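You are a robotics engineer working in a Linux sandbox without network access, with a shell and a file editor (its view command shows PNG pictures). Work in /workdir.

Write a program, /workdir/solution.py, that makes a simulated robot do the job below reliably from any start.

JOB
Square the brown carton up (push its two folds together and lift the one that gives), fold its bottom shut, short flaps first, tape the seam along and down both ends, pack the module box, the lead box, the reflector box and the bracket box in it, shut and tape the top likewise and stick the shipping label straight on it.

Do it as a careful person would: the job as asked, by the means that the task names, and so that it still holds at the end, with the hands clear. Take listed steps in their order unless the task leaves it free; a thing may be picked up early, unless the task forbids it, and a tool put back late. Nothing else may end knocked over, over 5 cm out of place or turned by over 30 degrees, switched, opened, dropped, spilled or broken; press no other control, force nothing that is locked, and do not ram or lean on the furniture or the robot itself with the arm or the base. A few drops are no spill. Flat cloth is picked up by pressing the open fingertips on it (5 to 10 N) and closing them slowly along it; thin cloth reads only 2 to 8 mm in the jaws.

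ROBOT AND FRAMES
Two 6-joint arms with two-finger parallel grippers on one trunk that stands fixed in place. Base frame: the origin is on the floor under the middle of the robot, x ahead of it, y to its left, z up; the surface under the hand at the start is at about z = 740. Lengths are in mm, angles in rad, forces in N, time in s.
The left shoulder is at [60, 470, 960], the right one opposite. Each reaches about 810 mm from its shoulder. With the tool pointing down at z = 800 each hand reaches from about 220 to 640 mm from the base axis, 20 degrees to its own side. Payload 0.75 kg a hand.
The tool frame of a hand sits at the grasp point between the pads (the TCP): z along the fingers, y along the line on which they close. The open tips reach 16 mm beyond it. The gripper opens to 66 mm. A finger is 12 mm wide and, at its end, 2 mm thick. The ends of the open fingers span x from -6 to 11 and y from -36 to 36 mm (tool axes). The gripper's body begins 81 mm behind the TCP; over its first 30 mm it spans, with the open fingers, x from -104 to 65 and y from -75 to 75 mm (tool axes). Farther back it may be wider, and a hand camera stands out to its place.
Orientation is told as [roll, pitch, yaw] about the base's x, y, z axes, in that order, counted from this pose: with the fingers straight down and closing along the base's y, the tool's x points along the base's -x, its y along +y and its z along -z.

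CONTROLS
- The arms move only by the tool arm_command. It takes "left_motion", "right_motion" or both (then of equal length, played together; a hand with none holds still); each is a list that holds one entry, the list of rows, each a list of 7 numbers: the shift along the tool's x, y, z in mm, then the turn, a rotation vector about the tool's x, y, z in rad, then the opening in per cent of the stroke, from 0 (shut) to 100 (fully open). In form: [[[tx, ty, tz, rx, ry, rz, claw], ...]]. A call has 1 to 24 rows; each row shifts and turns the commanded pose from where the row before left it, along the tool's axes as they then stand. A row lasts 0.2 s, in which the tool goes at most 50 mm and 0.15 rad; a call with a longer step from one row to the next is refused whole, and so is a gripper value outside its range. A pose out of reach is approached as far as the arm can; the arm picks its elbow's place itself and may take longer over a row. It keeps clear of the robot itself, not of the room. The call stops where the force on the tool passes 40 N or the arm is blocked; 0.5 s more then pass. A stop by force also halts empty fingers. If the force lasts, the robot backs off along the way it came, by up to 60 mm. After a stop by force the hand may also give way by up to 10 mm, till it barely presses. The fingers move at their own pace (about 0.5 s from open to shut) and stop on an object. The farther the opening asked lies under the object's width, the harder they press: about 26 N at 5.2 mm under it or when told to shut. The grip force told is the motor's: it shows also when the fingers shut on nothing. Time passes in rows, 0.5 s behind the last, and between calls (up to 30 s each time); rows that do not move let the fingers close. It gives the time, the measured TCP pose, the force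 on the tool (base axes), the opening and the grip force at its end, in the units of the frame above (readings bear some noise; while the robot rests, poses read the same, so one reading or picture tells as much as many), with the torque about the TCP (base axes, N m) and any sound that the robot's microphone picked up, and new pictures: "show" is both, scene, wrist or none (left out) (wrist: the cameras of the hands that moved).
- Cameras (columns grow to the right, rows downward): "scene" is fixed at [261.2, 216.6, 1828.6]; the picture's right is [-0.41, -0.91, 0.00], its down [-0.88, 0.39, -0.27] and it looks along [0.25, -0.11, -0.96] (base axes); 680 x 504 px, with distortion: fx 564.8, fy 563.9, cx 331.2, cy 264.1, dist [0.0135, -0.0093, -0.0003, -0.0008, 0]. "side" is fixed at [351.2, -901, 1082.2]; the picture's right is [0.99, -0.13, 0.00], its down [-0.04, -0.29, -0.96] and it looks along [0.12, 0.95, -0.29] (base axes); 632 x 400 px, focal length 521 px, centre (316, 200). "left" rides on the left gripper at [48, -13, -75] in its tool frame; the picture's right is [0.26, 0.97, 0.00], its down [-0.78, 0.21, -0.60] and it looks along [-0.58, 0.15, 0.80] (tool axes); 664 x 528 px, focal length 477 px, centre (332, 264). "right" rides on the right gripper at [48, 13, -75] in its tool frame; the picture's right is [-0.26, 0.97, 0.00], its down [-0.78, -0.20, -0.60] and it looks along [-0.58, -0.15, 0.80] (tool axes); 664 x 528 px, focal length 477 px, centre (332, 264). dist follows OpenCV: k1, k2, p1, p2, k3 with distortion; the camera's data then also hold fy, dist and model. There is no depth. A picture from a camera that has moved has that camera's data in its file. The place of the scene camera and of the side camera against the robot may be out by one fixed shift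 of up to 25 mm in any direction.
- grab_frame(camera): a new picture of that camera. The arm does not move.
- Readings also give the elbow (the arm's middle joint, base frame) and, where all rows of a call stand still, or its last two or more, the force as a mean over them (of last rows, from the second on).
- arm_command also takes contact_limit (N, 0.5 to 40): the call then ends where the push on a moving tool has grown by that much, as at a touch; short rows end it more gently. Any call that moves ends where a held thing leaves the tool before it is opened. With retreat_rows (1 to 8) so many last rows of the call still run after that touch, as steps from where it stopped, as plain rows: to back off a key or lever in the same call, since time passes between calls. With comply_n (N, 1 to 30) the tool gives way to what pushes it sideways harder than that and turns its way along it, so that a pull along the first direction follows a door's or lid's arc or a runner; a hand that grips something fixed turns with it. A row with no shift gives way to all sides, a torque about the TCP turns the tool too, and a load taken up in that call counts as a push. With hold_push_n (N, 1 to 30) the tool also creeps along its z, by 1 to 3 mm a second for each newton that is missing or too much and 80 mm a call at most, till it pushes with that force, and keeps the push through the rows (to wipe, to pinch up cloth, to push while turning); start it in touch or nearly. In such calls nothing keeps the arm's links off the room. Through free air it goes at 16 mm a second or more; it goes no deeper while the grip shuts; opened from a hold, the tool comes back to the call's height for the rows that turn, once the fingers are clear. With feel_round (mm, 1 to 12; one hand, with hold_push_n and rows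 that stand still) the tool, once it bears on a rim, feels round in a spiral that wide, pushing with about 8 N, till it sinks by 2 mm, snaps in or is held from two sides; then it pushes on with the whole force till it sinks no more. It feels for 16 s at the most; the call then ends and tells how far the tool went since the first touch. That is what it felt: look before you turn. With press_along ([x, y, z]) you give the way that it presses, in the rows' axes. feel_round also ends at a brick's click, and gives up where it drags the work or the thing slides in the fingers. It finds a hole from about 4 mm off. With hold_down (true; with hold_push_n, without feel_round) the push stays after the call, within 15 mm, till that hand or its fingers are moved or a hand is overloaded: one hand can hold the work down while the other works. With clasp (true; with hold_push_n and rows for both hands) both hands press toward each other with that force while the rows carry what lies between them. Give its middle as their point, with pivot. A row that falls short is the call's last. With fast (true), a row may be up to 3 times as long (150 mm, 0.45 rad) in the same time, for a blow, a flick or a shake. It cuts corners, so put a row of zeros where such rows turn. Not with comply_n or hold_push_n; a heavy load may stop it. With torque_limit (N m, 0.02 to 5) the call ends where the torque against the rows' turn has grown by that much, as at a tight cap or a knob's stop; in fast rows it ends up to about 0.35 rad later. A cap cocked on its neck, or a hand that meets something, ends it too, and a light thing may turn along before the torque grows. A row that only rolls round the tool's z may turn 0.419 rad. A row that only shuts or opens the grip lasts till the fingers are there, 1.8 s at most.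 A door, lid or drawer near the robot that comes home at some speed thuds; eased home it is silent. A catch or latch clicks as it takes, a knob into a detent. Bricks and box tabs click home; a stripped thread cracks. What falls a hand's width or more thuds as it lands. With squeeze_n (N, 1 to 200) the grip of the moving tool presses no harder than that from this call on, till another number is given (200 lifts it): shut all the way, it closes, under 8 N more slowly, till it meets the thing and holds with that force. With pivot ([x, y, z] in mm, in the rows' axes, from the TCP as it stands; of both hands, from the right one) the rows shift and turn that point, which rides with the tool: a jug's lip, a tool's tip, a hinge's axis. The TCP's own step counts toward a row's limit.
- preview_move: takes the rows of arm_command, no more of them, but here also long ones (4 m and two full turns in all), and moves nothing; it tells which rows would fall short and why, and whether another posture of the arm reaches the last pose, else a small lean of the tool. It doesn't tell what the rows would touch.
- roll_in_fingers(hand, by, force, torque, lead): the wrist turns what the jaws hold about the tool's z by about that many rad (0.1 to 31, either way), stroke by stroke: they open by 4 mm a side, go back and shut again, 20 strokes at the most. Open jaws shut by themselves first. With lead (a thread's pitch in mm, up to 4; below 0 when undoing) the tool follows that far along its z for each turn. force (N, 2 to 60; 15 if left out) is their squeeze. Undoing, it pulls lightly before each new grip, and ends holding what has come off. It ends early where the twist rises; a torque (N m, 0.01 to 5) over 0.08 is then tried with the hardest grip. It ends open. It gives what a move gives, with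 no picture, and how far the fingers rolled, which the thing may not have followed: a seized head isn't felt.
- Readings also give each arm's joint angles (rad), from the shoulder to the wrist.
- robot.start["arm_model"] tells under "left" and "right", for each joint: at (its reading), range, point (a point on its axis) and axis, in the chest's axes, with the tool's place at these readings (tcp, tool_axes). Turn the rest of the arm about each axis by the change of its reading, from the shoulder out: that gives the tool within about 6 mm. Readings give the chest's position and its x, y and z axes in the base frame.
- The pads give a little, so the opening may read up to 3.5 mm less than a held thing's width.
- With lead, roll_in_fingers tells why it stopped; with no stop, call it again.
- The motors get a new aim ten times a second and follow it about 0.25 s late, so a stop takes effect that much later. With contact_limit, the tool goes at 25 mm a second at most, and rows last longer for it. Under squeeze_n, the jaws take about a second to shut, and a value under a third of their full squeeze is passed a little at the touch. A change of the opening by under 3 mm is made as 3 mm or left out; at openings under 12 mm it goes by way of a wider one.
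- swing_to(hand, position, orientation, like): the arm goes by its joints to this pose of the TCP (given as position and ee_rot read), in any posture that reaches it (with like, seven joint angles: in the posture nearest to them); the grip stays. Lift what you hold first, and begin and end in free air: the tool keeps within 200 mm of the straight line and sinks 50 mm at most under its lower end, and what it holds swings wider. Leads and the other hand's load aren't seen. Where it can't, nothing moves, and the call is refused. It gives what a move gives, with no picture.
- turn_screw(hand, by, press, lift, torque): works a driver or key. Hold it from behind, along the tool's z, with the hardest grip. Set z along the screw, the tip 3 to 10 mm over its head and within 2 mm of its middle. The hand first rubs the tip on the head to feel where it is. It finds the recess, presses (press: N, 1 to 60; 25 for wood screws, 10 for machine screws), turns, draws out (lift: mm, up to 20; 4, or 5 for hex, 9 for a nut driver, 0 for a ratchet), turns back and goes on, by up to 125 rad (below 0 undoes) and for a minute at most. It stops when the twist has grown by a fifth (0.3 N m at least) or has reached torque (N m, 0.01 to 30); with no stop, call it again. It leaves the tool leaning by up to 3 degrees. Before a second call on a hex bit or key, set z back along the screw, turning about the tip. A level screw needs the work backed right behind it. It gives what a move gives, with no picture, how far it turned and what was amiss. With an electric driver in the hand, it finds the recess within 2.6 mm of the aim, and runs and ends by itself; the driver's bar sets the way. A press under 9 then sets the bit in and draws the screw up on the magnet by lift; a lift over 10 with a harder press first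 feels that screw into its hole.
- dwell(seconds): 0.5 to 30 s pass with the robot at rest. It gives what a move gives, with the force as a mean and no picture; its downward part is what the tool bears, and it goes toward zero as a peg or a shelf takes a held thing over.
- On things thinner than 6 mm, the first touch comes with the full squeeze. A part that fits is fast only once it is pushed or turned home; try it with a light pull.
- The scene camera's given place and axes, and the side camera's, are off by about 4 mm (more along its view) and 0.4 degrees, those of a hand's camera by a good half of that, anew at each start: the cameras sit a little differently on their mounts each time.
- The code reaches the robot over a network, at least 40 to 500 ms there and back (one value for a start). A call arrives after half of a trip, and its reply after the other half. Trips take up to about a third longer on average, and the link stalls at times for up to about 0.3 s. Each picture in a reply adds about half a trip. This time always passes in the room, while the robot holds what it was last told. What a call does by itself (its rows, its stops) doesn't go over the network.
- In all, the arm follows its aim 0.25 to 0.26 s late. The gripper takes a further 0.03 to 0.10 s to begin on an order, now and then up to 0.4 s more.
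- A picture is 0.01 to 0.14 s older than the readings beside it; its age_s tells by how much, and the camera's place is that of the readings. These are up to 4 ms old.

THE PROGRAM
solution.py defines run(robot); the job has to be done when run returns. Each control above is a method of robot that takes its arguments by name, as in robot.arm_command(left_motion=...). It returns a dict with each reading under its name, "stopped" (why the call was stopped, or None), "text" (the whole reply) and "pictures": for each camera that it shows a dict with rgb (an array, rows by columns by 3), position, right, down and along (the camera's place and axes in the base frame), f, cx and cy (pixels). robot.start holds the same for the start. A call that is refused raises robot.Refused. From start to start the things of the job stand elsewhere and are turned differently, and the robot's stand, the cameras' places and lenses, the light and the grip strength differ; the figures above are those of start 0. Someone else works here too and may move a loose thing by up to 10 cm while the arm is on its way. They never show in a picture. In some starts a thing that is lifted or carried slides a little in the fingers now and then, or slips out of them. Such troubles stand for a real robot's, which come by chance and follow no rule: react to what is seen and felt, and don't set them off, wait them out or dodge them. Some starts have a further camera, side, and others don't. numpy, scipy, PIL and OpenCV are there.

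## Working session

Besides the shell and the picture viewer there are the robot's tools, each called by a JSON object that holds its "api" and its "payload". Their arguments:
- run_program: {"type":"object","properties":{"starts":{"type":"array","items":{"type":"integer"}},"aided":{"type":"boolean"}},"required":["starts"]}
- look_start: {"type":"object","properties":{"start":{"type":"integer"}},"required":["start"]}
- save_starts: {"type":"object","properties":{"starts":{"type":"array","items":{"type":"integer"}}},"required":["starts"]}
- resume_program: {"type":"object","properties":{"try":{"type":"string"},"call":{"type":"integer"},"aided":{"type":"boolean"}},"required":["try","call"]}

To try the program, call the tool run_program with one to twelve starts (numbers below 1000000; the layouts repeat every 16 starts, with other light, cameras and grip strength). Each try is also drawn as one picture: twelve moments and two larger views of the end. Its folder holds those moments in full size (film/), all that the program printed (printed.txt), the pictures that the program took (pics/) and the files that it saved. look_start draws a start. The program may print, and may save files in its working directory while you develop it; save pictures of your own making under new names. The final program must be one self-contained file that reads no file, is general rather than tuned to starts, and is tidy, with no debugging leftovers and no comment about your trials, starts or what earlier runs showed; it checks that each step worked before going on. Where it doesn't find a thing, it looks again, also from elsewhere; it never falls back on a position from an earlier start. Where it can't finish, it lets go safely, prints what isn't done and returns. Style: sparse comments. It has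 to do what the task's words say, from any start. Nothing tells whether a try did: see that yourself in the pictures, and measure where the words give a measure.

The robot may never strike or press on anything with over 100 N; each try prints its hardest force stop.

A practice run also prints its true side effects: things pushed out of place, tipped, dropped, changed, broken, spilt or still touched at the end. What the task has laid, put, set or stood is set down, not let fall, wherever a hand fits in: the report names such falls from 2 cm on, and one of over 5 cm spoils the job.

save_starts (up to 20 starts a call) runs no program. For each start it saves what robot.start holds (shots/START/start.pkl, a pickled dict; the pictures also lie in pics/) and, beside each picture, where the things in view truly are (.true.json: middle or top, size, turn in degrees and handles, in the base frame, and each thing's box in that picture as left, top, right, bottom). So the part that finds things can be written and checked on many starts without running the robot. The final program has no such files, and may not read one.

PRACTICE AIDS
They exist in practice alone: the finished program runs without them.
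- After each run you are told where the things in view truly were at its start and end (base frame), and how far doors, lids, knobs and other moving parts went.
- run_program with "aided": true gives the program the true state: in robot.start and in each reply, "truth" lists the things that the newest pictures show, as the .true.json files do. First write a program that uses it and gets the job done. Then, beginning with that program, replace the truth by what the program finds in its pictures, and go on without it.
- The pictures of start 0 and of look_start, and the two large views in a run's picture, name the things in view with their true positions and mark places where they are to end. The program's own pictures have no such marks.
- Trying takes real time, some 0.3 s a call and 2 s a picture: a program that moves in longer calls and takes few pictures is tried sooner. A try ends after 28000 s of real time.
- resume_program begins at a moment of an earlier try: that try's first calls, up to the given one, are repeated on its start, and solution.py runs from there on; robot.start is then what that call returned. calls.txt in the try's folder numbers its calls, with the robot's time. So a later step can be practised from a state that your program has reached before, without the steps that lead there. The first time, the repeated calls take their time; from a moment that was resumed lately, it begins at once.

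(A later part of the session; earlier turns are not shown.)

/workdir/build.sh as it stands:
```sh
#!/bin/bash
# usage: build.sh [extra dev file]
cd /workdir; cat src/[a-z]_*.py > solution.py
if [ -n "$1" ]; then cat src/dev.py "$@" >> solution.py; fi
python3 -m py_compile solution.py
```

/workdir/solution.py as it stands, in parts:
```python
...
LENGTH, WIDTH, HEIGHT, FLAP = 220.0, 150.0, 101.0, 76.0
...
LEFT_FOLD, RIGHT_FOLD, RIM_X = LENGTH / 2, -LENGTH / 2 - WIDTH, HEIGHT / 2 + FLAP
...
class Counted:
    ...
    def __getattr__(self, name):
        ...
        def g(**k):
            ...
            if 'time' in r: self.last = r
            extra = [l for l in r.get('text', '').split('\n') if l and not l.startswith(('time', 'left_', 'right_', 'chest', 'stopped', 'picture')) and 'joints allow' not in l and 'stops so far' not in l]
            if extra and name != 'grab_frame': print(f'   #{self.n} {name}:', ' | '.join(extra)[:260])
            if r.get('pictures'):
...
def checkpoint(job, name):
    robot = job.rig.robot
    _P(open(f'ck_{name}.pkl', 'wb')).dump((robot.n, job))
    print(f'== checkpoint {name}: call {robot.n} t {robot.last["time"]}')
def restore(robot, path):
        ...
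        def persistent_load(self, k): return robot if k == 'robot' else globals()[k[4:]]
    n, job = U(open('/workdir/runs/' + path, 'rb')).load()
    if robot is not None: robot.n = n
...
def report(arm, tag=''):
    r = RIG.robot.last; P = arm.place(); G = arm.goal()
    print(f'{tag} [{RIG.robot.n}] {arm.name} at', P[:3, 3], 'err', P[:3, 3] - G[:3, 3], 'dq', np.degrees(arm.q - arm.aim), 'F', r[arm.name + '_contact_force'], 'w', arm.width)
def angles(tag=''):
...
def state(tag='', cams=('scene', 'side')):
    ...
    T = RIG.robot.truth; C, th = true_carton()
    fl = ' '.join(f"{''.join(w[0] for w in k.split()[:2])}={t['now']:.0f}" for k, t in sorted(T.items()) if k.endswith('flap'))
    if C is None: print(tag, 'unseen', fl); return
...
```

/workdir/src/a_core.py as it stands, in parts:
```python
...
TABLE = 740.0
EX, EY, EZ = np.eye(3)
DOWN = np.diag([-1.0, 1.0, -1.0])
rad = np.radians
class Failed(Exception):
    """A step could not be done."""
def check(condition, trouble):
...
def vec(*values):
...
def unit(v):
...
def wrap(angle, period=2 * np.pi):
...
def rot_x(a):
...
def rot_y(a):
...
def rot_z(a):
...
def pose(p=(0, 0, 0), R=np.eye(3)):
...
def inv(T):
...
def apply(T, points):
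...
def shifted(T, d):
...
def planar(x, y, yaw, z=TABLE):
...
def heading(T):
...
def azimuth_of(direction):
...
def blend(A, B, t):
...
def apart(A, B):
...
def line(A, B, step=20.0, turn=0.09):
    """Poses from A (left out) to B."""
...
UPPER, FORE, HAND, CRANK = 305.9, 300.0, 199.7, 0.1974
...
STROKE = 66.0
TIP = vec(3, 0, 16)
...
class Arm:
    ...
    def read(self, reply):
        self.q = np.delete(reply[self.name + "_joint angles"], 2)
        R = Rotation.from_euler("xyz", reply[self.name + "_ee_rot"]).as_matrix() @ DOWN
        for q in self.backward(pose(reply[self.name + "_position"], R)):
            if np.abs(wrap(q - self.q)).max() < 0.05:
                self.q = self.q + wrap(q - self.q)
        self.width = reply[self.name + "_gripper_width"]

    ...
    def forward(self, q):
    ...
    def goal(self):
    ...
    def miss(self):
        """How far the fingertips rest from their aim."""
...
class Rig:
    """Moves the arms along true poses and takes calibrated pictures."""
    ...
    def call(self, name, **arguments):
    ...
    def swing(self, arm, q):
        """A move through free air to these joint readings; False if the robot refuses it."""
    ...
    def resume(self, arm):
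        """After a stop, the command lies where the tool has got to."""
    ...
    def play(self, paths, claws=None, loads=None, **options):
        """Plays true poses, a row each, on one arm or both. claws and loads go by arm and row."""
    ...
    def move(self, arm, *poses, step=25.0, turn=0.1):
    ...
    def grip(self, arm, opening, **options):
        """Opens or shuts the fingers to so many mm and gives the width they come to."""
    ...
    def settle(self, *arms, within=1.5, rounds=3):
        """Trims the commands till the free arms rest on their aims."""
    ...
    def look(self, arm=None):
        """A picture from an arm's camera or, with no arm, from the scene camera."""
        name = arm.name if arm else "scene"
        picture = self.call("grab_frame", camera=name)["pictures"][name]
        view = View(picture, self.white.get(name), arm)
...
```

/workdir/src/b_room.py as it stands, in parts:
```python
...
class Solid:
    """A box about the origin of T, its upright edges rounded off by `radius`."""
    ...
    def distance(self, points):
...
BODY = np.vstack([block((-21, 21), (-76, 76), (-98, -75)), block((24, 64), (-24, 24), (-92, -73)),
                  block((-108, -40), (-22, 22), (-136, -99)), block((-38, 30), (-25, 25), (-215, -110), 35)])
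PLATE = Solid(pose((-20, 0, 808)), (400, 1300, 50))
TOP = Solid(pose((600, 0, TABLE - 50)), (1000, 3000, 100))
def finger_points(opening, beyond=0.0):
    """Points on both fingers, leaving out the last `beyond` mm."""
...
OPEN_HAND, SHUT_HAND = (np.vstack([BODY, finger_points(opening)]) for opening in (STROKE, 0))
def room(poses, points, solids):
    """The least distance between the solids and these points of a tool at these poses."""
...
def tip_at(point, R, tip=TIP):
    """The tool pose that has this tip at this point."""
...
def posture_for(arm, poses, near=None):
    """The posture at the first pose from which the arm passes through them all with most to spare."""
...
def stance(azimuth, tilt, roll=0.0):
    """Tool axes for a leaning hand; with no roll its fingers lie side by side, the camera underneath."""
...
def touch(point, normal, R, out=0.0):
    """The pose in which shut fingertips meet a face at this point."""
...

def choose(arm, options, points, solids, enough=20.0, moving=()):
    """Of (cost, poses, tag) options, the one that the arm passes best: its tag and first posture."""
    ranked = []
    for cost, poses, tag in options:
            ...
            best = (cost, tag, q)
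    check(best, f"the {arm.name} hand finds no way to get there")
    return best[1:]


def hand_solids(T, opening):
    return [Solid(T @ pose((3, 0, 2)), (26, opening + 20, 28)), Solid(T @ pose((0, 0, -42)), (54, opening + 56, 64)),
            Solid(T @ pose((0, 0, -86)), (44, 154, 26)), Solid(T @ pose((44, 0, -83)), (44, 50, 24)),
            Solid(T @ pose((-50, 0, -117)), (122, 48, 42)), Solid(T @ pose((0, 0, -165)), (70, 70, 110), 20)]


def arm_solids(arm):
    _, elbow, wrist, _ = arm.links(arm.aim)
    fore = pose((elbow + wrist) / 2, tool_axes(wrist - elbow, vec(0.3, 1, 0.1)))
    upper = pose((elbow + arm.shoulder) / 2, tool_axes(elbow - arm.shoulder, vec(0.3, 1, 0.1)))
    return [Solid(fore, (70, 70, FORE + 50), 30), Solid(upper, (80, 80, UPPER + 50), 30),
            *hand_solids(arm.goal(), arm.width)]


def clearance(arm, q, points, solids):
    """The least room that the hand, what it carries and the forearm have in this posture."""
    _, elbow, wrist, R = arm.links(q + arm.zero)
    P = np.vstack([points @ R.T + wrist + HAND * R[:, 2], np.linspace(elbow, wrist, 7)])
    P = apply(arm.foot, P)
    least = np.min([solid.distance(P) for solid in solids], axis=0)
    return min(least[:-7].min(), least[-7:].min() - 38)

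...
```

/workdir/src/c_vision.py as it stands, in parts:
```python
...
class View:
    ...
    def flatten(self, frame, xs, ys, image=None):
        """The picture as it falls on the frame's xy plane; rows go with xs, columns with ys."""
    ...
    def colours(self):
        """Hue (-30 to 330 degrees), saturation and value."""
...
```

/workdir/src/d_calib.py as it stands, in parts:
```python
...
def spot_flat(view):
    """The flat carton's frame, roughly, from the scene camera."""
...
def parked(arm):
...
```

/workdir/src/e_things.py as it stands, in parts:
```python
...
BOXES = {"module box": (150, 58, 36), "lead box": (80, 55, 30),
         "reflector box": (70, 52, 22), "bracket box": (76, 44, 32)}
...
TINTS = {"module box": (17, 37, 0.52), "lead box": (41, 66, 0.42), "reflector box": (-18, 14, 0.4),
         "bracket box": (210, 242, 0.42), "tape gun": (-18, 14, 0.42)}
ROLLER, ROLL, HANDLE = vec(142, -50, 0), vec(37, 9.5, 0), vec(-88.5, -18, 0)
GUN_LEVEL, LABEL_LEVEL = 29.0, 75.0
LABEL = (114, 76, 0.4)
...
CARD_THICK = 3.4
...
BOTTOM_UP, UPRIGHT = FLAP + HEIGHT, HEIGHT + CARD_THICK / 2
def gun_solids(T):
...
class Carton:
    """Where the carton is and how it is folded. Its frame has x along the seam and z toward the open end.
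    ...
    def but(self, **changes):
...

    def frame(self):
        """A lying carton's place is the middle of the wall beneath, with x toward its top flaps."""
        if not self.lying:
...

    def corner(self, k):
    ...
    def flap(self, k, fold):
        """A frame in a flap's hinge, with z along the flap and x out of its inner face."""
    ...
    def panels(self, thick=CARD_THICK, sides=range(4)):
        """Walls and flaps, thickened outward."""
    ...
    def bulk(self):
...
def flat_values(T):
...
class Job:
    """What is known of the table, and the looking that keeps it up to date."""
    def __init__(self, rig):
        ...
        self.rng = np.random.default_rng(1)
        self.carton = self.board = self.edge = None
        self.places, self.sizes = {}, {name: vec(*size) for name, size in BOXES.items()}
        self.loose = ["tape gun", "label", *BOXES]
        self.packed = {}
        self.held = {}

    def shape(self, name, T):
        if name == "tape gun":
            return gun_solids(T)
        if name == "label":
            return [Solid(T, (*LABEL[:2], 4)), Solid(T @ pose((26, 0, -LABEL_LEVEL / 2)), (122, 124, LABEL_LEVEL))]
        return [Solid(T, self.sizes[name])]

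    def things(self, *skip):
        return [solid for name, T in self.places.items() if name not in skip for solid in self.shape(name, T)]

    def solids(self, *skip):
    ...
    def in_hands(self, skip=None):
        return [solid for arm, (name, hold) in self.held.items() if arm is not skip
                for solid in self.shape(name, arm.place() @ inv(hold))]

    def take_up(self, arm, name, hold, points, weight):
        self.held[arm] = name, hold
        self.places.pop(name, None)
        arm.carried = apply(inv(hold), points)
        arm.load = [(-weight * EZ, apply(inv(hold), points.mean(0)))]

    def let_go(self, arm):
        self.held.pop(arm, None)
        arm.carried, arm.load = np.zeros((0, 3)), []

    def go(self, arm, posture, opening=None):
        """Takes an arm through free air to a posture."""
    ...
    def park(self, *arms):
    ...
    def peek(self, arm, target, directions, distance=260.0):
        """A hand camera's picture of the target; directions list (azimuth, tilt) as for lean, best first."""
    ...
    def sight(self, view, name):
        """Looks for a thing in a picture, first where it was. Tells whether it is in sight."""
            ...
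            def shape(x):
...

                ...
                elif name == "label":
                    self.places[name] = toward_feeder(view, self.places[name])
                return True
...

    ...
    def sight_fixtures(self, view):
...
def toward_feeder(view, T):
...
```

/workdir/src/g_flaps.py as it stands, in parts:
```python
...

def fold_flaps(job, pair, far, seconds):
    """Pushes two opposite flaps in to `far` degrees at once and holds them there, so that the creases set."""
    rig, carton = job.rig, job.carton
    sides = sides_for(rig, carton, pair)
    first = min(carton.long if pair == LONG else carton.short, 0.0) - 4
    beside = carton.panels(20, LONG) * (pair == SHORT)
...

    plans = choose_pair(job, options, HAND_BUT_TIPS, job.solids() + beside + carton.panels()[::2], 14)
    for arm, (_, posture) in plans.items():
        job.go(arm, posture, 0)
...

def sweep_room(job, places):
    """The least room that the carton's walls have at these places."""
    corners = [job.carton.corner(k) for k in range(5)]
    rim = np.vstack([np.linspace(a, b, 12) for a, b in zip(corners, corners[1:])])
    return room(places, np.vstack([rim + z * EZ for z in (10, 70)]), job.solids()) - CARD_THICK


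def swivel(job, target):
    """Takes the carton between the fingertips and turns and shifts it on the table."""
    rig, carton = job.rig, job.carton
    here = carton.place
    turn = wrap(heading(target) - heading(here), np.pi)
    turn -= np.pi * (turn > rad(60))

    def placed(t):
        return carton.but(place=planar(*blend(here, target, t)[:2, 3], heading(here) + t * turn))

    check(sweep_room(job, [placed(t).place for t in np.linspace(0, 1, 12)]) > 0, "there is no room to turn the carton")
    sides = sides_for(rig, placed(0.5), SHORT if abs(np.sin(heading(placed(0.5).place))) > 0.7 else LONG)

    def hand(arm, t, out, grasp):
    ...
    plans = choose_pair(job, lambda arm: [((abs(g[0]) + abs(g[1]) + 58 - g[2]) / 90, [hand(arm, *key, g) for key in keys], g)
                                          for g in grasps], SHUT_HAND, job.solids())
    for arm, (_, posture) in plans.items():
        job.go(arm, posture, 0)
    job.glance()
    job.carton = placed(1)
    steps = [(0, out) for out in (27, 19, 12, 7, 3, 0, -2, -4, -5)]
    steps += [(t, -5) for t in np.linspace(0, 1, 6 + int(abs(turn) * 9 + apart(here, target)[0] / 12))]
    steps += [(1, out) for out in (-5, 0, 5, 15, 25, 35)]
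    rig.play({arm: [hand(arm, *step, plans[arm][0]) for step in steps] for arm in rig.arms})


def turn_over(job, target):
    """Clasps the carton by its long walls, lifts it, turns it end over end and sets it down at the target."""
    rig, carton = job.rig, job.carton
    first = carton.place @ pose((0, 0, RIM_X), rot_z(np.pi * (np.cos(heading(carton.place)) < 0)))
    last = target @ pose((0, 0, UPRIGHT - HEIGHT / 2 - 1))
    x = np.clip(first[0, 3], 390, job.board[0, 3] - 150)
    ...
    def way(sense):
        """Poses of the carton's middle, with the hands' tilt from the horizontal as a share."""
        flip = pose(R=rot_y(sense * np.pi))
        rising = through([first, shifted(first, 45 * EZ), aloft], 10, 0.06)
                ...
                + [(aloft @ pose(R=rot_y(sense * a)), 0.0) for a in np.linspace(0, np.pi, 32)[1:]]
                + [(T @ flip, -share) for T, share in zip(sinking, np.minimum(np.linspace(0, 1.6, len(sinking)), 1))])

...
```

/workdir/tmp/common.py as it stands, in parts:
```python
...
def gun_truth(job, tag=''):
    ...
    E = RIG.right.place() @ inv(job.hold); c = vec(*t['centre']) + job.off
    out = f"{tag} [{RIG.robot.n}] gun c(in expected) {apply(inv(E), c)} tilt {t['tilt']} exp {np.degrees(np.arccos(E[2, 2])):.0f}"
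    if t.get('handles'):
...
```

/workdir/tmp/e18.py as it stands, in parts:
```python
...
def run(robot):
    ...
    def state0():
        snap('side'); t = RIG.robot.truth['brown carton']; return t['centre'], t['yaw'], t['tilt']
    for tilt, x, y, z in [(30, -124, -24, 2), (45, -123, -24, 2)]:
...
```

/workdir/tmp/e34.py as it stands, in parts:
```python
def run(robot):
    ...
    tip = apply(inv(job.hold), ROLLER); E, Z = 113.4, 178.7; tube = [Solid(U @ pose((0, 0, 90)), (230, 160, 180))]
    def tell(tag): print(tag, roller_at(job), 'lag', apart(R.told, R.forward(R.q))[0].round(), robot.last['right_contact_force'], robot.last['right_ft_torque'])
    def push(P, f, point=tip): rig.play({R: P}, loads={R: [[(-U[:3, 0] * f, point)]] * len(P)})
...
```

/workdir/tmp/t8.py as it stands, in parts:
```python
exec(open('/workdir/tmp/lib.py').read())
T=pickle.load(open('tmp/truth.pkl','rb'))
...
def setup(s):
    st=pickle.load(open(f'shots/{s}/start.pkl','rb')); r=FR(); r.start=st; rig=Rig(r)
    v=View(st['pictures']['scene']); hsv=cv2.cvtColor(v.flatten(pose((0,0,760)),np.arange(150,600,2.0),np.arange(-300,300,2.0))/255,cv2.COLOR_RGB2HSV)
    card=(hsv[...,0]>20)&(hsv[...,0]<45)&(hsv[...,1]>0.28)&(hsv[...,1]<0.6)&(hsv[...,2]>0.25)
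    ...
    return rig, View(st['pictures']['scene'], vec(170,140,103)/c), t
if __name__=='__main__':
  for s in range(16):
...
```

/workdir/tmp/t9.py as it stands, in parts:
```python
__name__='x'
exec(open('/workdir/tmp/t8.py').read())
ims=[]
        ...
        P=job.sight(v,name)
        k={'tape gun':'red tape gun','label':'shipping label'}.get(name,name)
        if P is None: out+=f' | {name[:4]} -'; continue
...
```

```bash
cd /workdir; ls runs/058*/pics; python3 tmp/m.py 4 0.55 runs/050_start13/pics/328_right.png runs/050_start13/pics/332_right.png runs/050_start13/pics/347_right.png runs/050_start13/pics/356_left.png runs/050_start13/pics/355_scene.png $(ls runs/058*/pics/*left.png | tail -3)
```

```text
382_scene.json
382_scene.png
387_side.json
387_side.png
396_left.json
396_left.png
398_left.json
398_left.png
400_left.json
400_left.png
402_left.json
402_left.png
404_left.json
404_left.png
406_left.json
406_left.png
408_left.json
408_left.png
409_scene.json
409_scene.png
410_side.json
410_side.png
```

View /workdir/tmp/m.png

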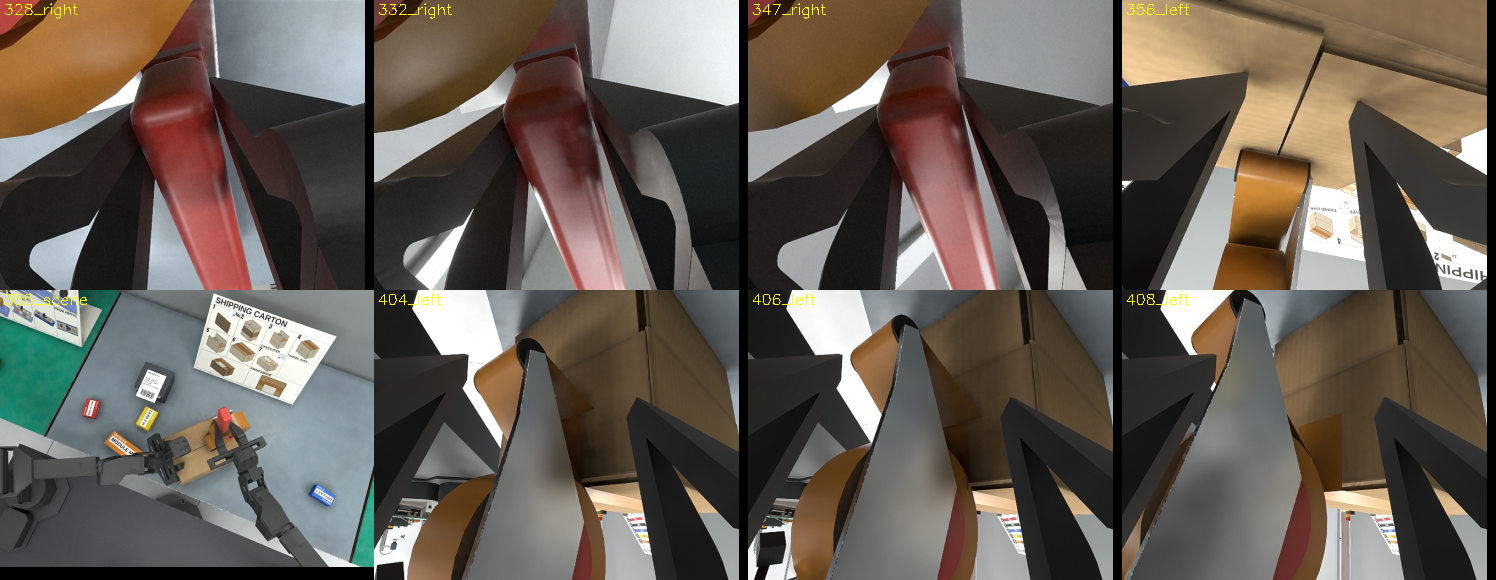

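```bash
cd /workdir; python3 - <<'E'
import re
p='src/b_room.py'; s=open(p).read()
s=s.replace('''def choose(arm, options, points, solids, enough=20.0, moving=()):
    """Of (cost, poses, tag) options, the one that the arm passes best: its tag and first posture."""
''','''def rate(arm, options, points, solids, enough=20.0, moving=()):
    """Of (cost, poses, tag) options, the one that the arm passes best: its whole cost, tag and first posture."""
''')
s=s.replace('''    check(best, f"the {arm.name} hand finds no way to get there")
    return best[1:]
''','''    check(best, f"the {arm.name} hand finds no way to get there")
    return best


def choose(*arguments):
    return rate(*arguments)[1:]


def cheapest(plan, candidates, tried=30):
    """Of (least cost, candidate) pairs, the result of the plan that costs least; plan gives (cost, result)."""
    best, trouble = None, Failed("there is no room")
    for least, candidate in sorted(candidates, key=lambda pair: pair[0])[:tried]:
        if best and least > best[0] - 0.2:
            break
        try:
            cost, result = plan(candidate)
        except Failed as why:
            trouble = why
            continue
        if best is None or least + cost < best[0]:
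            best = (least + cost, result)
    if best is None:
        raise trouble
    return best[1]
''')
open(p,'w').write(s)

p='src/e_things.py'; s=open(p).read()
s=s.replace('''        self.packed = {}
        self.held = {}
''','''        self.packed = {}
        self.held = {}
        self.way_back = {}
''')
s=s.replace('''    def take_up(self, arm, name, hold, points, weight):
        self.held[arm] = name, hold
        self.places.pop(name, None)
        arm.carried = apply(inv(hold), points)
        arm.load = [(-weight * EZ, apply(inv(hold), points.mean(0)))]

    def let_go(self, arm):
        self.held.pop(arm, None)
        arm.carried, arm.load = np.zeros((0, 3)), []
''','''    def take_up(self, arm, name, hold):
        """Notes that a hand holds a thing; hold is the tool's pose in the thing's frame."""
        self.held[arm] = name, hold
        self.places.pop(name, None)
        arm.carried = np.vstack([solid.points(30) if solid.radius == 0 else solid.corners()
                                 for solid in self.body(name, inv(hold))])
        arm.load = [(-WEIGHTS[name] * EZ, apply(inv(hold), (15 * (name == "tape gun"), 0, 0)))]

    def let_go(self, arm):
        self.held.pop(arm, None)
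        arm.carried, arm.load = np.zeros((0, 3)), []

    def put_back(self, arm):
        """Sets what a hand holds down where it came from."""
        name, hold = self.held[arm]
        way, opening = self.way_back[arm]
        self.go(arm, posture_for(arm, way[::-1], arm.aim)[1])
        self.rig.play({arm: way[::-1]})
        self.let_go(arm)
        self.rig.grip(arm, opening)
        self.places[name] = way[0] @ inv(hold)
        self.rig.move(arm, way[0] @ pose((0, 0, -60)), step=12)
''')
s=s.replace('''    def shape(self, name, T):
        if name == "tape gun":
            return gun_solids(T)
        if name == "label":
            return [Solid(T, (*LABEL[:2], 4)), Solid(T @ pose((26, 0, -LABEL_LEVEL / 2)), (122, 124, LABEL_LEVEL))]
        return [Solid(T, self.sizes[name])]

    def things(self, *skip):
        return [solid for name, T in self.places.items() if name not in skip for solid in self.shape(name, T)]
''','''    def body(self, name, T):
        return gun_solids(T) if name == "tape gun" else [Solid(T, self.sizes[name])]

    def things(self, *skip):
        feeder = [Solid(self.feeder @ pose((36, 0, -LABEL_LEVEL / 2)), (112, 124, LABEL_LEVEL))] if self.feeder is not None else []
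        return feeder + [solid for name, T in self.places.items() if name not in skip for solid in self.body(name, T)]
''')
s=s.replace("for solid in self.shape(name, arm.place() @ inv(hold))]","for solid in self.body(name, arm.place() @ inv(hold))]")
s=s.replace("self.carton = self.board = self.edge = None","self.carton = self.board = self.edge = self.feeder = None")
s=s.replace("{name: vec(*size) for name, size in BOXES.items()}","{name: vec(*size) for name, size in {**BOXES, \"label\": LABEL}.items()}")
s=s.replace("self.places[name] = toward_feeder(view, self.places[name])","self.places[name] = self.feeder = toward_feeder(view, self.places[name])")
s=s.replace('''ROLLER, ROLL, HANDLE =''','''WEIGHTS = {"module box": 1.5, "lead box": 0.6, "reflector box": 0.3, "bracket box": 0.6, "tape gun": 3.5, "label": 0.0}
ROLLER, ROLL, HANDLE =''')
s=s.replace('''    def frame(self):
        """A lying''','''    def facing_away(self):
        """The same carton with its x pointing away from the robot."""
        return self.but(place=self.place @ pose(R=rot_z(np.pi * (self.place[0, 0] < 0))))

    def frame(self):
        """A lying''')
open(p,'w').write(s)

p='src/g_flaps.py'; s=open(p).read()
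s=s.replace('''def fold_flaps(job, pair, far, seconds):
    """Pushes two opposite flaps in to `far` degrees at once and holds them there, so that the creases set."""
    rig, carton = job.rig, job.carton
    sides = sides_for(rig, carton, pair)
    first''','''def plan_flaps(job, carton, pair, far):
    sides = sides_for(job.rig, carton, pair)
    first''')
s=s.replace('''    plans = choose_pair(job, options, HAND_BUT_TIPS, job.solids() + beside + carton.panels()[::2], 14)
    for arm''','''    return sides, first, choose_pair(job, options, HAND_BUT_TIPS, job.solids() + beside + carton.panels()[::2], 14)


def fold_flaps(job, pair, far, seconds):
    """Pushes two opposite flaps in to `far` degrees at once and holds them there, so that the creases set."""
    rig, carton = job.rig, job.carton
    sides, first, plans = plan_flaps(job, carton, pair, far)
    for arm''')
s=s.replace('''def sweep_room(job, places):
    """The least room that the carton's walls have at these places."""
    corners = [job.carton.corner(k) for k in range(5)]
    rim = np.vstack([np.linspace(a, b, 12) for a, b in zip(corners, corners[1:])])
    return room(places, np.vstack([rim + z * EZ for z in (10, 70)]), job.solids()) - CARD_THICK


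def swivel(job, target):
    """Takes the carton between the fingertips and turns and shifts it on the table."""
    rig, carton = job.rig, job.carton
    here = carton.place
    turn = wrap(heading(target) - heading(here), np.pi)
    turn -= np.pi * (turn > rad(60))

    def placed(t):
        return carton.but(place=planar(*blend(here, target, t)[:2, 3], heading(here) + t * turn))

    check(sweep_room(job, [placed(t).place for t in np.linspace(0, 1, 12)]) > 0, "there is no room to turn the carton")
    sides = sides_for(rig, placed(0.5), SHORT if abs(np.sin(heading(placed(0.5).place))) > 0.7 else LONG)
''','''def sweep_room(job, places):
    """The least room that the carton's walls have at these places."""
    corners = [job.carton.corner(k) for k in range(5)]
    rim = np.vstack([np.linspace(a, b, 12) for a, b in zip(corners, corners[1:])])
    return room(places, np.vstack([rim + z * EZ for z in (10, 70)]), job.solids()) - CARD_THICK


def plan_swivel(job, target):
    """Both hands' postures and ways to take the carton between the fingertips and turn and shift it."""
    rig, carton = job.rig, job.carton
    here = carton.place
    turn = wrap(heading(target) - heading(here), np.pi)
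    turn -= np.pi * (turn > rad(60))

    def placed(t):
        return carton.but(place=planar(*blend(here, target, t)[:2, 3], heading(here) + t * turn))

    check(sweep_room(job, [placed(t).place for t in np.linspace(0, 1, 12)]) > 0, "there is no room to turn the carton")
    sides = sides_for(rig, placed(0.5), SHORT if abs(np.sin(heading(placed(0.5).place))) > 0.7 else LONG)
''')
s=s.replace('''                                          for g in grasps], SHUT_HAND, job.solids())
    for arm, (_, posture) in plans.items():
        job.go(arm, posture, 0)
    job.glance()
    job.carton = placed(1)
    steps = [(0, out) for out in (27, 19, 12, 7, 3, 0, -2, -4, -5)]
    steps += [(t, -5) for t in np.linspace(0, 1, 6 + int(abs(turn) * 9 + apart(here, target)[0] / 12))]
    steps += [(1, out) for out in (-5, 0, 5, 15, 25, 35)]
    rig.play({arm: [hand(arm, *step, plans[arm][0]) for step in steps] for arm in rig.arms})
''','''                                          for g in grasps], SHUT_HAND, job.solids())
    steps = [(0, out) for out in (27, 19, 12, 7, 3, 0, -2, -4, -5)]
    steps += [(t, -5) for t in np.linspace(0, 1, 6 + int(abs(turn) * 9 + apart(here, target)[0] / 12))]
    steps += [(1, out) for out in (-5, 0, 5, 15, 25, 35)]
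    return {arm: (posture, [hand(arm, *step, grasp) for step in steps]) for arm, (grasp, posture) in plans.items()}


def swivel(job, target):
    plans = plan_swivel(job, target)
    for arm, (posture, _) in plans.items():
        job.go(arm, posture, 0)
    job.glance()
    job.carton = job.carton.but(place=target)
    job.rig.play({arm: way for arm, (_, way) in plans.items()})
''')
s=s.replace('''def turn_over(job, target):
    """Clasps the carton by its long walls, lifts it, turns it end over end and sets it down at the target."""
    rig, carton = job.rig, job.carton
    first = carton.place @ pose((0, 0, RIM_X), rot_z(np.pi * (np.cos(heading(carton.place)) < 0)))
''','''def flip(job, target):
    """Clasps the carton by its long walls, lifts it, turns it end over end and sets it down at the target."""
    rig, carton = job.rig, job.carton
    first = carton.facing_away().place @ pose((0, 0, RIM_X))
''')
s=s.replace("flip = pose(R=rot_y(sense * np.pi))","over = pose(R=rot_y(sense * np.pi))").replace("[(T @ flip, -share)","[(T @ over, -share)")
open(p,'w').write(s)
E
cat > src/h_tape.py <<'E'


# ---------------------------------------------------------------- taping

GUN_HOLD = pose((-39, -18, -3), stance(0, 0, 180))
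GUN_POINTS = np.vstack([solid.corners() for solid in gun_solids(pose())])
END = LENGTH / 2 + CARD_THICK

# The roller's track: along the seam, over the carton's top, the gun's pitch, and the push inward and down.
FIRST_HALF = ([(END + out, -57, 120, push, 0) for out, push in ((36, 0), (26, 0), (19, 0), (14, 0), (10, 3), (8, 7), (8, 7))]
              + [(END + 8, z, 120, 7, 0) for z in np.linspace(-52, -6, 8)]
              + [(END + 10 * np.cos(rad(a)), 10 * np.sin(rad(a)), pitch, 5 * np.cos(rad(a)), 5 * np.sin(rad(a)))
                 for a, pitch in ((0, 116), (20, 112), (45, 106), (70, 100), (90, 95), (90, 90))]
              + [(s, 10, 85, 0, 5) for s in np.linspace(END - 5, 0, 18)])
SECOND_HALF = ([(s, 10, pitch, 0, 5) for s, pitch in zip(np.linspace(-5, -END, 20), np.linspace(83, 38, 20))]
               + [(-END - out, 9, 37, 0, 0) for out in range(4, 25, 4)] + [(-END - 22, z, 37, 0, 0) for z in (4, 0, -5, -10)]
               + [(-END - 14, -11, 37, -2, 0), (-END - 6, -12, 37, -9, 0), (-END - 6, -12, 37, -9, 0)]
               + [(-END - 4, z, 37, -9, 0) for z in np.linspace(-16, -58, 12)]
               + [(-END - out, -57, 37, 0, 0) for out in (8, 12, 16, 20)])
CUT = [(-END - 32, -56, 48), (-END - 40, -56, 60), (-END - 45, -62, 68), (-END - 52, -73, 70), (-END - 85, -75, 72)]


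def gun_axes(azimuth, pitch):
    return rot_z(rad(azimuth)) @ rot_x(np.pi / 2) @ rot_z(-rad(pitch))


def gun_at(carton, s, z, pitch):
    """The gun's pose with its roller at s along the seam and z over the shut flaps."""
    return carton.place @ pose((s, 0, carton.level + CARD_THICK / 2 + z), gun_axes(0, pitch)) @ pose(-ROLLER)


def track_of(carton, hold):
    return [gun_at(carton, *step[:3]) @ hold for step in (FIRST_HALF + SECOND_HALF)[::6] + CUT]


def plan_track(job, carton, hold):
    arm, poses = job.rig.right, track_of(carton, hold)
    points = np.vstack([BODY, apply(inv(hold), GUN_POINTS)])
    cost, _, posture = rate(arm, [(0, poses, None)], points, job.solids("tape gun") + [PLATE], 25)
    stretch = max(np.linalg.norm((apply(T, (0, 0, -HAND)) - arm.shoulder)[:2]) for T in poses)
    check(stretch < 530, "the seam is too far for the tape gun")
    return cost + max(0.0, stretch - 490) / 20, posture


def raising(lying, azimuth):
    """The gun's way from lying to hanging nose down. While it is flat, the table bears its nose."""
    nose = ROLLER - GUN_LEVEL * EZ
    first = lying @ pose(nose)
    last, way = pose(first[:3, 3], gun_axes(azimuth, 70)), []
    for t in np.linspace(0, 1, 33):
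        T = blend(first, last, t) @ pose(-nose)
        lift = TABLE - apply(T, GUN_POINTS)[:, 2].min() - 2 * min(1, 10 * t) + 300 * max(0, t - 0.55)
        way.append(shifted(T, lift * EZ))
    return way


def plan_gun(job, carton):
    lying, options = job.places["tape gun"], []
    for turn in (-20, 0, -40, 20):
        way = [T @ GUN_HOLD for T in raising(lying, np.degrees(heading(lying)) + turn)]
        options.append((abs(turn + 20) / 60, [shifted(way[0], 80 * EZ)] + way[::4], way))
    points = np.vstack([BODY, finger_points(50), apply(inv(GUN_HOLD), GUN_POINTS)])
    return rate(job.rig.right, options, points, job.solids("tape gun") + [carton.bulk()], 20)


def straddle(carton, R, fold, out=0.0):
    """Open fingertips on both long flaps, one on each side of the seam, and their opening in per cent."""
    _, y, z = apply(inv(carton.place) @ carton.flap(0, fold), (-CARD_THICK / 2, 0, 56))
    return carton.place @ tip_at((-75, 0, z + out + 6 * abs(R[2, 0])), R), min(100.0, 200 * y / STROKE)


def plan_straddle(job, carton):
    axes = [(abs(tilt - 35) / 20 + roll / 900, stance(0, tilt, roll)) for tilt in (35, 25, 45) for roll in (0, 180)]
    options = [(cost, [straddle(carton, R, *key)[0] for key in ((50, 45), (90, 0))], R) for cost, R in axes]
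    return rate(job.rig.left, options, OPEN_HAND, job.solids())


def plan_steady(job, carton):
    """The left fingertips on the flap beside the seam, out of the gun's way."""
    options = []
    for azimuth in (-90, -75, -60):
        for s in (0, -30):
            poses = [carton.place @ touch(vec(s, 58, carton.level + CARD_THICK / 2), EZ, stance(azimuth, 40, 180), out)
                     for out in (50, 0)]
            options.append(((90 + azimuth) / 60 - s / 100, poses, poses[1]))
    return rate(job.rig.left, options, SHUT_HAND, job.solids())


def bench_cost(job, carton):
    """How hard it is to fold and tape the carton at this place."""
    shut = carton.but(short=90.0, long=50.0)
    cost = plan_track(job, shut, GUN_HOLD)[0] + plan_gun(job, shut)[0]
    cost += plan_straddle(job, shut)[0] + plan_steady(job, shut)[0]
    plan_flaps(job, carton, LONG, 91.0)
    if carton.short < 45:
        plan_flaps(job, carton.but(long=-30.0), SHORT, 135.0)
    return cost


def plan_bench(job, carton, slid):
    """The best place to fold and tape this carton at; slid tells whether it has to get there on the table."""
    candidates = []
    for x in np.arange(max(340, job.edge + 88), 441, 15):
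        for y in range(-130, 101, 20):
            for azimuth in (-28, -20, -36, -44):
                place = planar(x, y, rad(azimuth))
                spare = sweep_room(job, [place])
                if spare > 8:
                    least = abs(x - 395) / 50 + abs(y + 10) / 90 + abs(azimuth + 28) / 20 + max(0.0, 1 - spare / 50) ** 2
                    candidates.append((least, place))

    def plan(place):
        cost = bench_cost(job, carton.but(place=place))
        if slid:
            plan_swivel(job, place)
        return cost, place

    return cheapest(plan, candidates, 400)


def to_bench(job):
    """Turns and shifts the carton to where it can be folded and taped."""
    for _ in range(3):
        job.survey(wanted=["tape gun"])
        job.carton = job.carton.facing_away()
        try:
            check(-50 < azimuth_of(job.carton.place[:3, 0]) < -14 and job.carton.place[0, 3] > job.edge + 78, "askew")
            if bench_cost(job, job.carton) < 3.5:
                return
        except Failed:
            pass
        swivel(job, plan_bench(job, job.carton, True))
    job.survey()
    bench_cost(job, job.carton.facing_away())


def take_gun(job):
    rig, arm = job.rig, job.rig.right
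    _, way, posture = plan_gun(job, job.carton)
    job.go(arm, posture, 50)
    job.glance()
    rig.move(arm, way[0], step=12)
    rig.settle(arm)
    if not 17 < rig.grip(arm, 0) < 26:
        rig.grip(arm, 50)
        rig.move(arm, shifted(way[0], 80 * EZ))
        raise Failed("the fingers have not met the gun's handle")
    job.take_up(arm, "tape gun", inv(pose((4.5, -2, 1.5), rot_y(rad(1.5)))) @ GUN_HOLD)
    job.way_back[arm] = way, 50
    rig.play({arm: way})
    job.check_grip(arm)


def roll_along(job, steps):
    arm, carton = job.rig.right, job.carton
    hold = job.held[arm][1]
    job.rig.play({arm: [gun_at(carton, *step[:3]) @ hold for step in steps]},
                 loads={arm: [[(carton.place[:3, :3] @ (inward, 0, down), apply(inv(hold), ROLLER))]
                              for *_, inward, down in steps]})


def lift_off(rig, arm):
    arm.load = []
    rig.move(arm, arm.goal() @ pose((0, 0, -15)), step=5)
    rig.move(arm, arm.goal() @ pose((0, 0, -40)))


def lay_tape(job):
    """One strip up the far end, along the seam and down the near end, while the left hand holds the flaps."""
    rig, carton = job.rig, job.carton
    left, right = rig.arms
    _, R, posture = plan_straddle(job, carton)
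    job.go(left, posture, STROKE)
    job.glance()
    steps = [(50, out) for out in (32, 20, 10, 0)] + [(fold, 0) for fold in (*range(53, 91, 3), 90, 90)]
    poses, claws = zip(*(straddle(carton, R, *step) for step in steps))
    rig.play({left: poses}, {left: claws}, {left: [[(np.interp(fold, [53, 90], [0, 14]) * EZ, TIP)] for fold, _ in steps]})
    left.load = [(14 * EZ, TIP)]
    check(abs(left.miss()[2]) < 7, "the long flaps do not lie down")
    job.carton = carton = carton.but(long=90.0)
    job.go(right, plan_track(job, carton, job.held[right][1])[1])
    job.check_grip(right)
    roll_along(job, FIRST_HALF)
    lift_off(rig, left)
    _, steady, posture = plan_steady(job, carton)
    job.go(left, posture, 0)
    rig.move(left, shifted(steady, 8 * EZ), step=12)
    rig.move(left, steady, step=3)
    left.load = [(14 * EZ, TIP)]
    rig.play({left: [steady] * 2})
    roll_along(job, SECOND_HALF)
    rig.heard = ""
    hold = job.held[right][1]
    rig.move(right, *(gun_at(carton, *step) @ hold for step in CUT), step=7)
    for out, pitch in ((65, 80), (100, 85)):
        if "snap" not in rig.heard:
            rig.move(right, gun_at(carton, -END - out, -75, pitch) @ hold, step=8)
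    check("snap" in rig.heard, "the tape is not cut")
    rig.move(right, shifted(right.goal(), 95 * EZ), step=15)
    lift_off(rig, left)


def tape_on(view, frame, lengths):
    """For each length along the frame's x, whether tape lies there; the card beside it is less saturated."""
    saturation = view.colours()[1]
    strip, beside = (np.median(view.flatten(frame, lengths, ys, saturation), axis=1)
                     for ys in (np.arange(-9.0, 10, 2), np.r_[-58:-43:2.0, 44:59:2.0]))
    return strip > np.median(beside) + 0.1


def tape_holds(job):
    """Looks at the seam and at both ends."""
    rig, carton = job.rig, job.carton.facing_away()
    top = carton.place @ pose((0, 0, carton.level + CARD_THICK / 2))
    if carton.long < 80 or tape_on(rig.look(), top, np.arange(-102.0, 103, 3)).mean() < 0.9:
        return False
    for arm, end in ((rig.left, top @ pose(R=rot_z(np.pi))), (rig.right, top)):
        down = end @ pose((END, 0, 0), rot_y(np.pi / 2))
        inward = azimuth_of(-end[:3, 0])
        directions = [(inward - turn, tilt) for turn in (40, 20, 55, 0, -25) for tilt in (55, 42, 68)]
        if tape_on(job.peek(arm, apply(down, (30, 0, 0)), directions, 230), down, np.arange(8.0, 33, 2)).mean() < 0.9:
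            return False
    return True


def tape_seam(job):
    rig = job.rig
    job.survey(job.carton, job.carton.but(long=50.0), job.carton.but(long=90.0), free=("long",),
               wanted=["tape gun"] * (rig.right not in job.held))
    if job.carton.long < 41:
        fold_long_flaps(job)
        job.survey(free=("long",))
    job.carton = job.carton.facing_away()
    if rig.right not in job.held:
        take_gun(job)
    lay_tape(job)
    job.put_back(rig.right)
    job.survey(job.carton, job.carton.but(long=50.0), free=("long",))
    check(tape_holds(job), "the tape does not run along the seam and down both ends")
    job.carton.long = 90.0


def turn_over(job):
    upright = Carton(job.carton.place, UPRIGHT, 180 - job.carton.angle)
    job.survey(wanted=["tape gun"])
    if job.carton.level == BOTTOM_UP:
        before = job.carton
        try:
            flip(job, plan_bench(job, upright, False))
        finally:
            back_off(job)
            job.survey(job.carton, before)
    check(job.carton.level == UPRIGHT, "the carton is not turned over")
E
cat > src/i_pack.py <<'E'


# ---------------------------------------------------------------- packing

FLOOR = 2 * CARD_THICK + 0.6
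INSIDE = vec(LENGTH - CARD_THICK * 2, WIDTH - CARD_THICK * 2)


def holds_for(size):
    """Tool poses in a box's frame, with the fingers on two sides near its top, and their costs."""
    found = []
    for turn in (0, 90, 180, 270):
        if size[1 - turn // 90 % 2] < STROKE - 5:
            for pitch in (0, 15, -15, 30, -30, 42, -42):
                R = rot_z(rad(turn)) @ rot_y(rad(pitch)) @ DOWN
                found.append((abs(pitch) / 50, tip_at((0, 0, size[2] / 2 - min(15 + abs(pitch) / 10, size[2] - 7)), R)))
    return found


def width_in(size, hold):
    return np.abs(hold[:3, 1]) @ size


def packed_solids(job):
    return [Solid(job.carton.place @ T, job.sizes[name]) for name, T in job.packed.items()]


def slots_for(job, name):
    """Places in the carton's frame. The module box takes one row with the reflector box on it, the others the second."""
    size, packed = job.sizes[name], job.packed
    if name == "reflector box" and "module box" in packed:
        return [packed["module box"][:3, 3] * (0, 0.8, 1) + (0, 0, (job.sizes["module box"][2] + size[2]) / 2)]
    rows = [-np.sign(packed["module box"][1, 3])] if "module box" in packed else [1, -1]
    places = [0] if name == "module box" else [-52 * np.sign(packed["lead box"][0, 3])] if "lead box" in packed else [46, -46]
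    return [vec(s, row * (36 + 4 * (size[1] < 50)), FLOOR + size[2] / 2) for s in places for row in rows]


def plan_put(job, arm, name, hold):
    """The way down into the carton; the box leans, so that the hand stays over the middle."""
    carton, size, options = job.carton, job.sizes[name], []
    for slot in slots_for(job, name):
        for yaw in (0, np.pi):
            for roll in (0, 8, 15, 22, 28):
                R = rot_x(rad(roll) * np.sign(slot[1])) @ rot_z(yaw)
                for gap in (1, 8):
                    box = pose(slot + (np.abs(R[2]) @ size / 2 - size[2] / 2 + gap) * EZ, R)
                    way = [shifted(box, d) for d in ((0, -slot[1] / 2, 205 - slot[2]), (0, -slot[1] / 3, 70), (0, 0, 30), (0, 0, 0))]
                    poses = [carton.place @ T @ hold for T in way]
                    options.append((roll / 60 + gap / 20, poses, (poses, pose(slot))))
    points = np.vstack([BODY, finger_points(min(STROKE, width_in(size, hold) + 6))])
    return rate(arm, options, points, carton.panels() + packed_solids(job) + job.solids(name), 9)


def plan_pick(job, name):
    box, size = job.places[name], job.sizes[name]
    solids = job.solids(name) + [job.carton.bulk(), TOP]

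    def plan(candidate):
        arm, hold = candidate
        poses = [box @ hold @ pose((0, 0, -70)), box @ hold, shifted(box @ hold, 50 * EZ)]
        cost, _, posture = rate(arm, [(0, poses, None)], OPEN_HAND, solids, 6)
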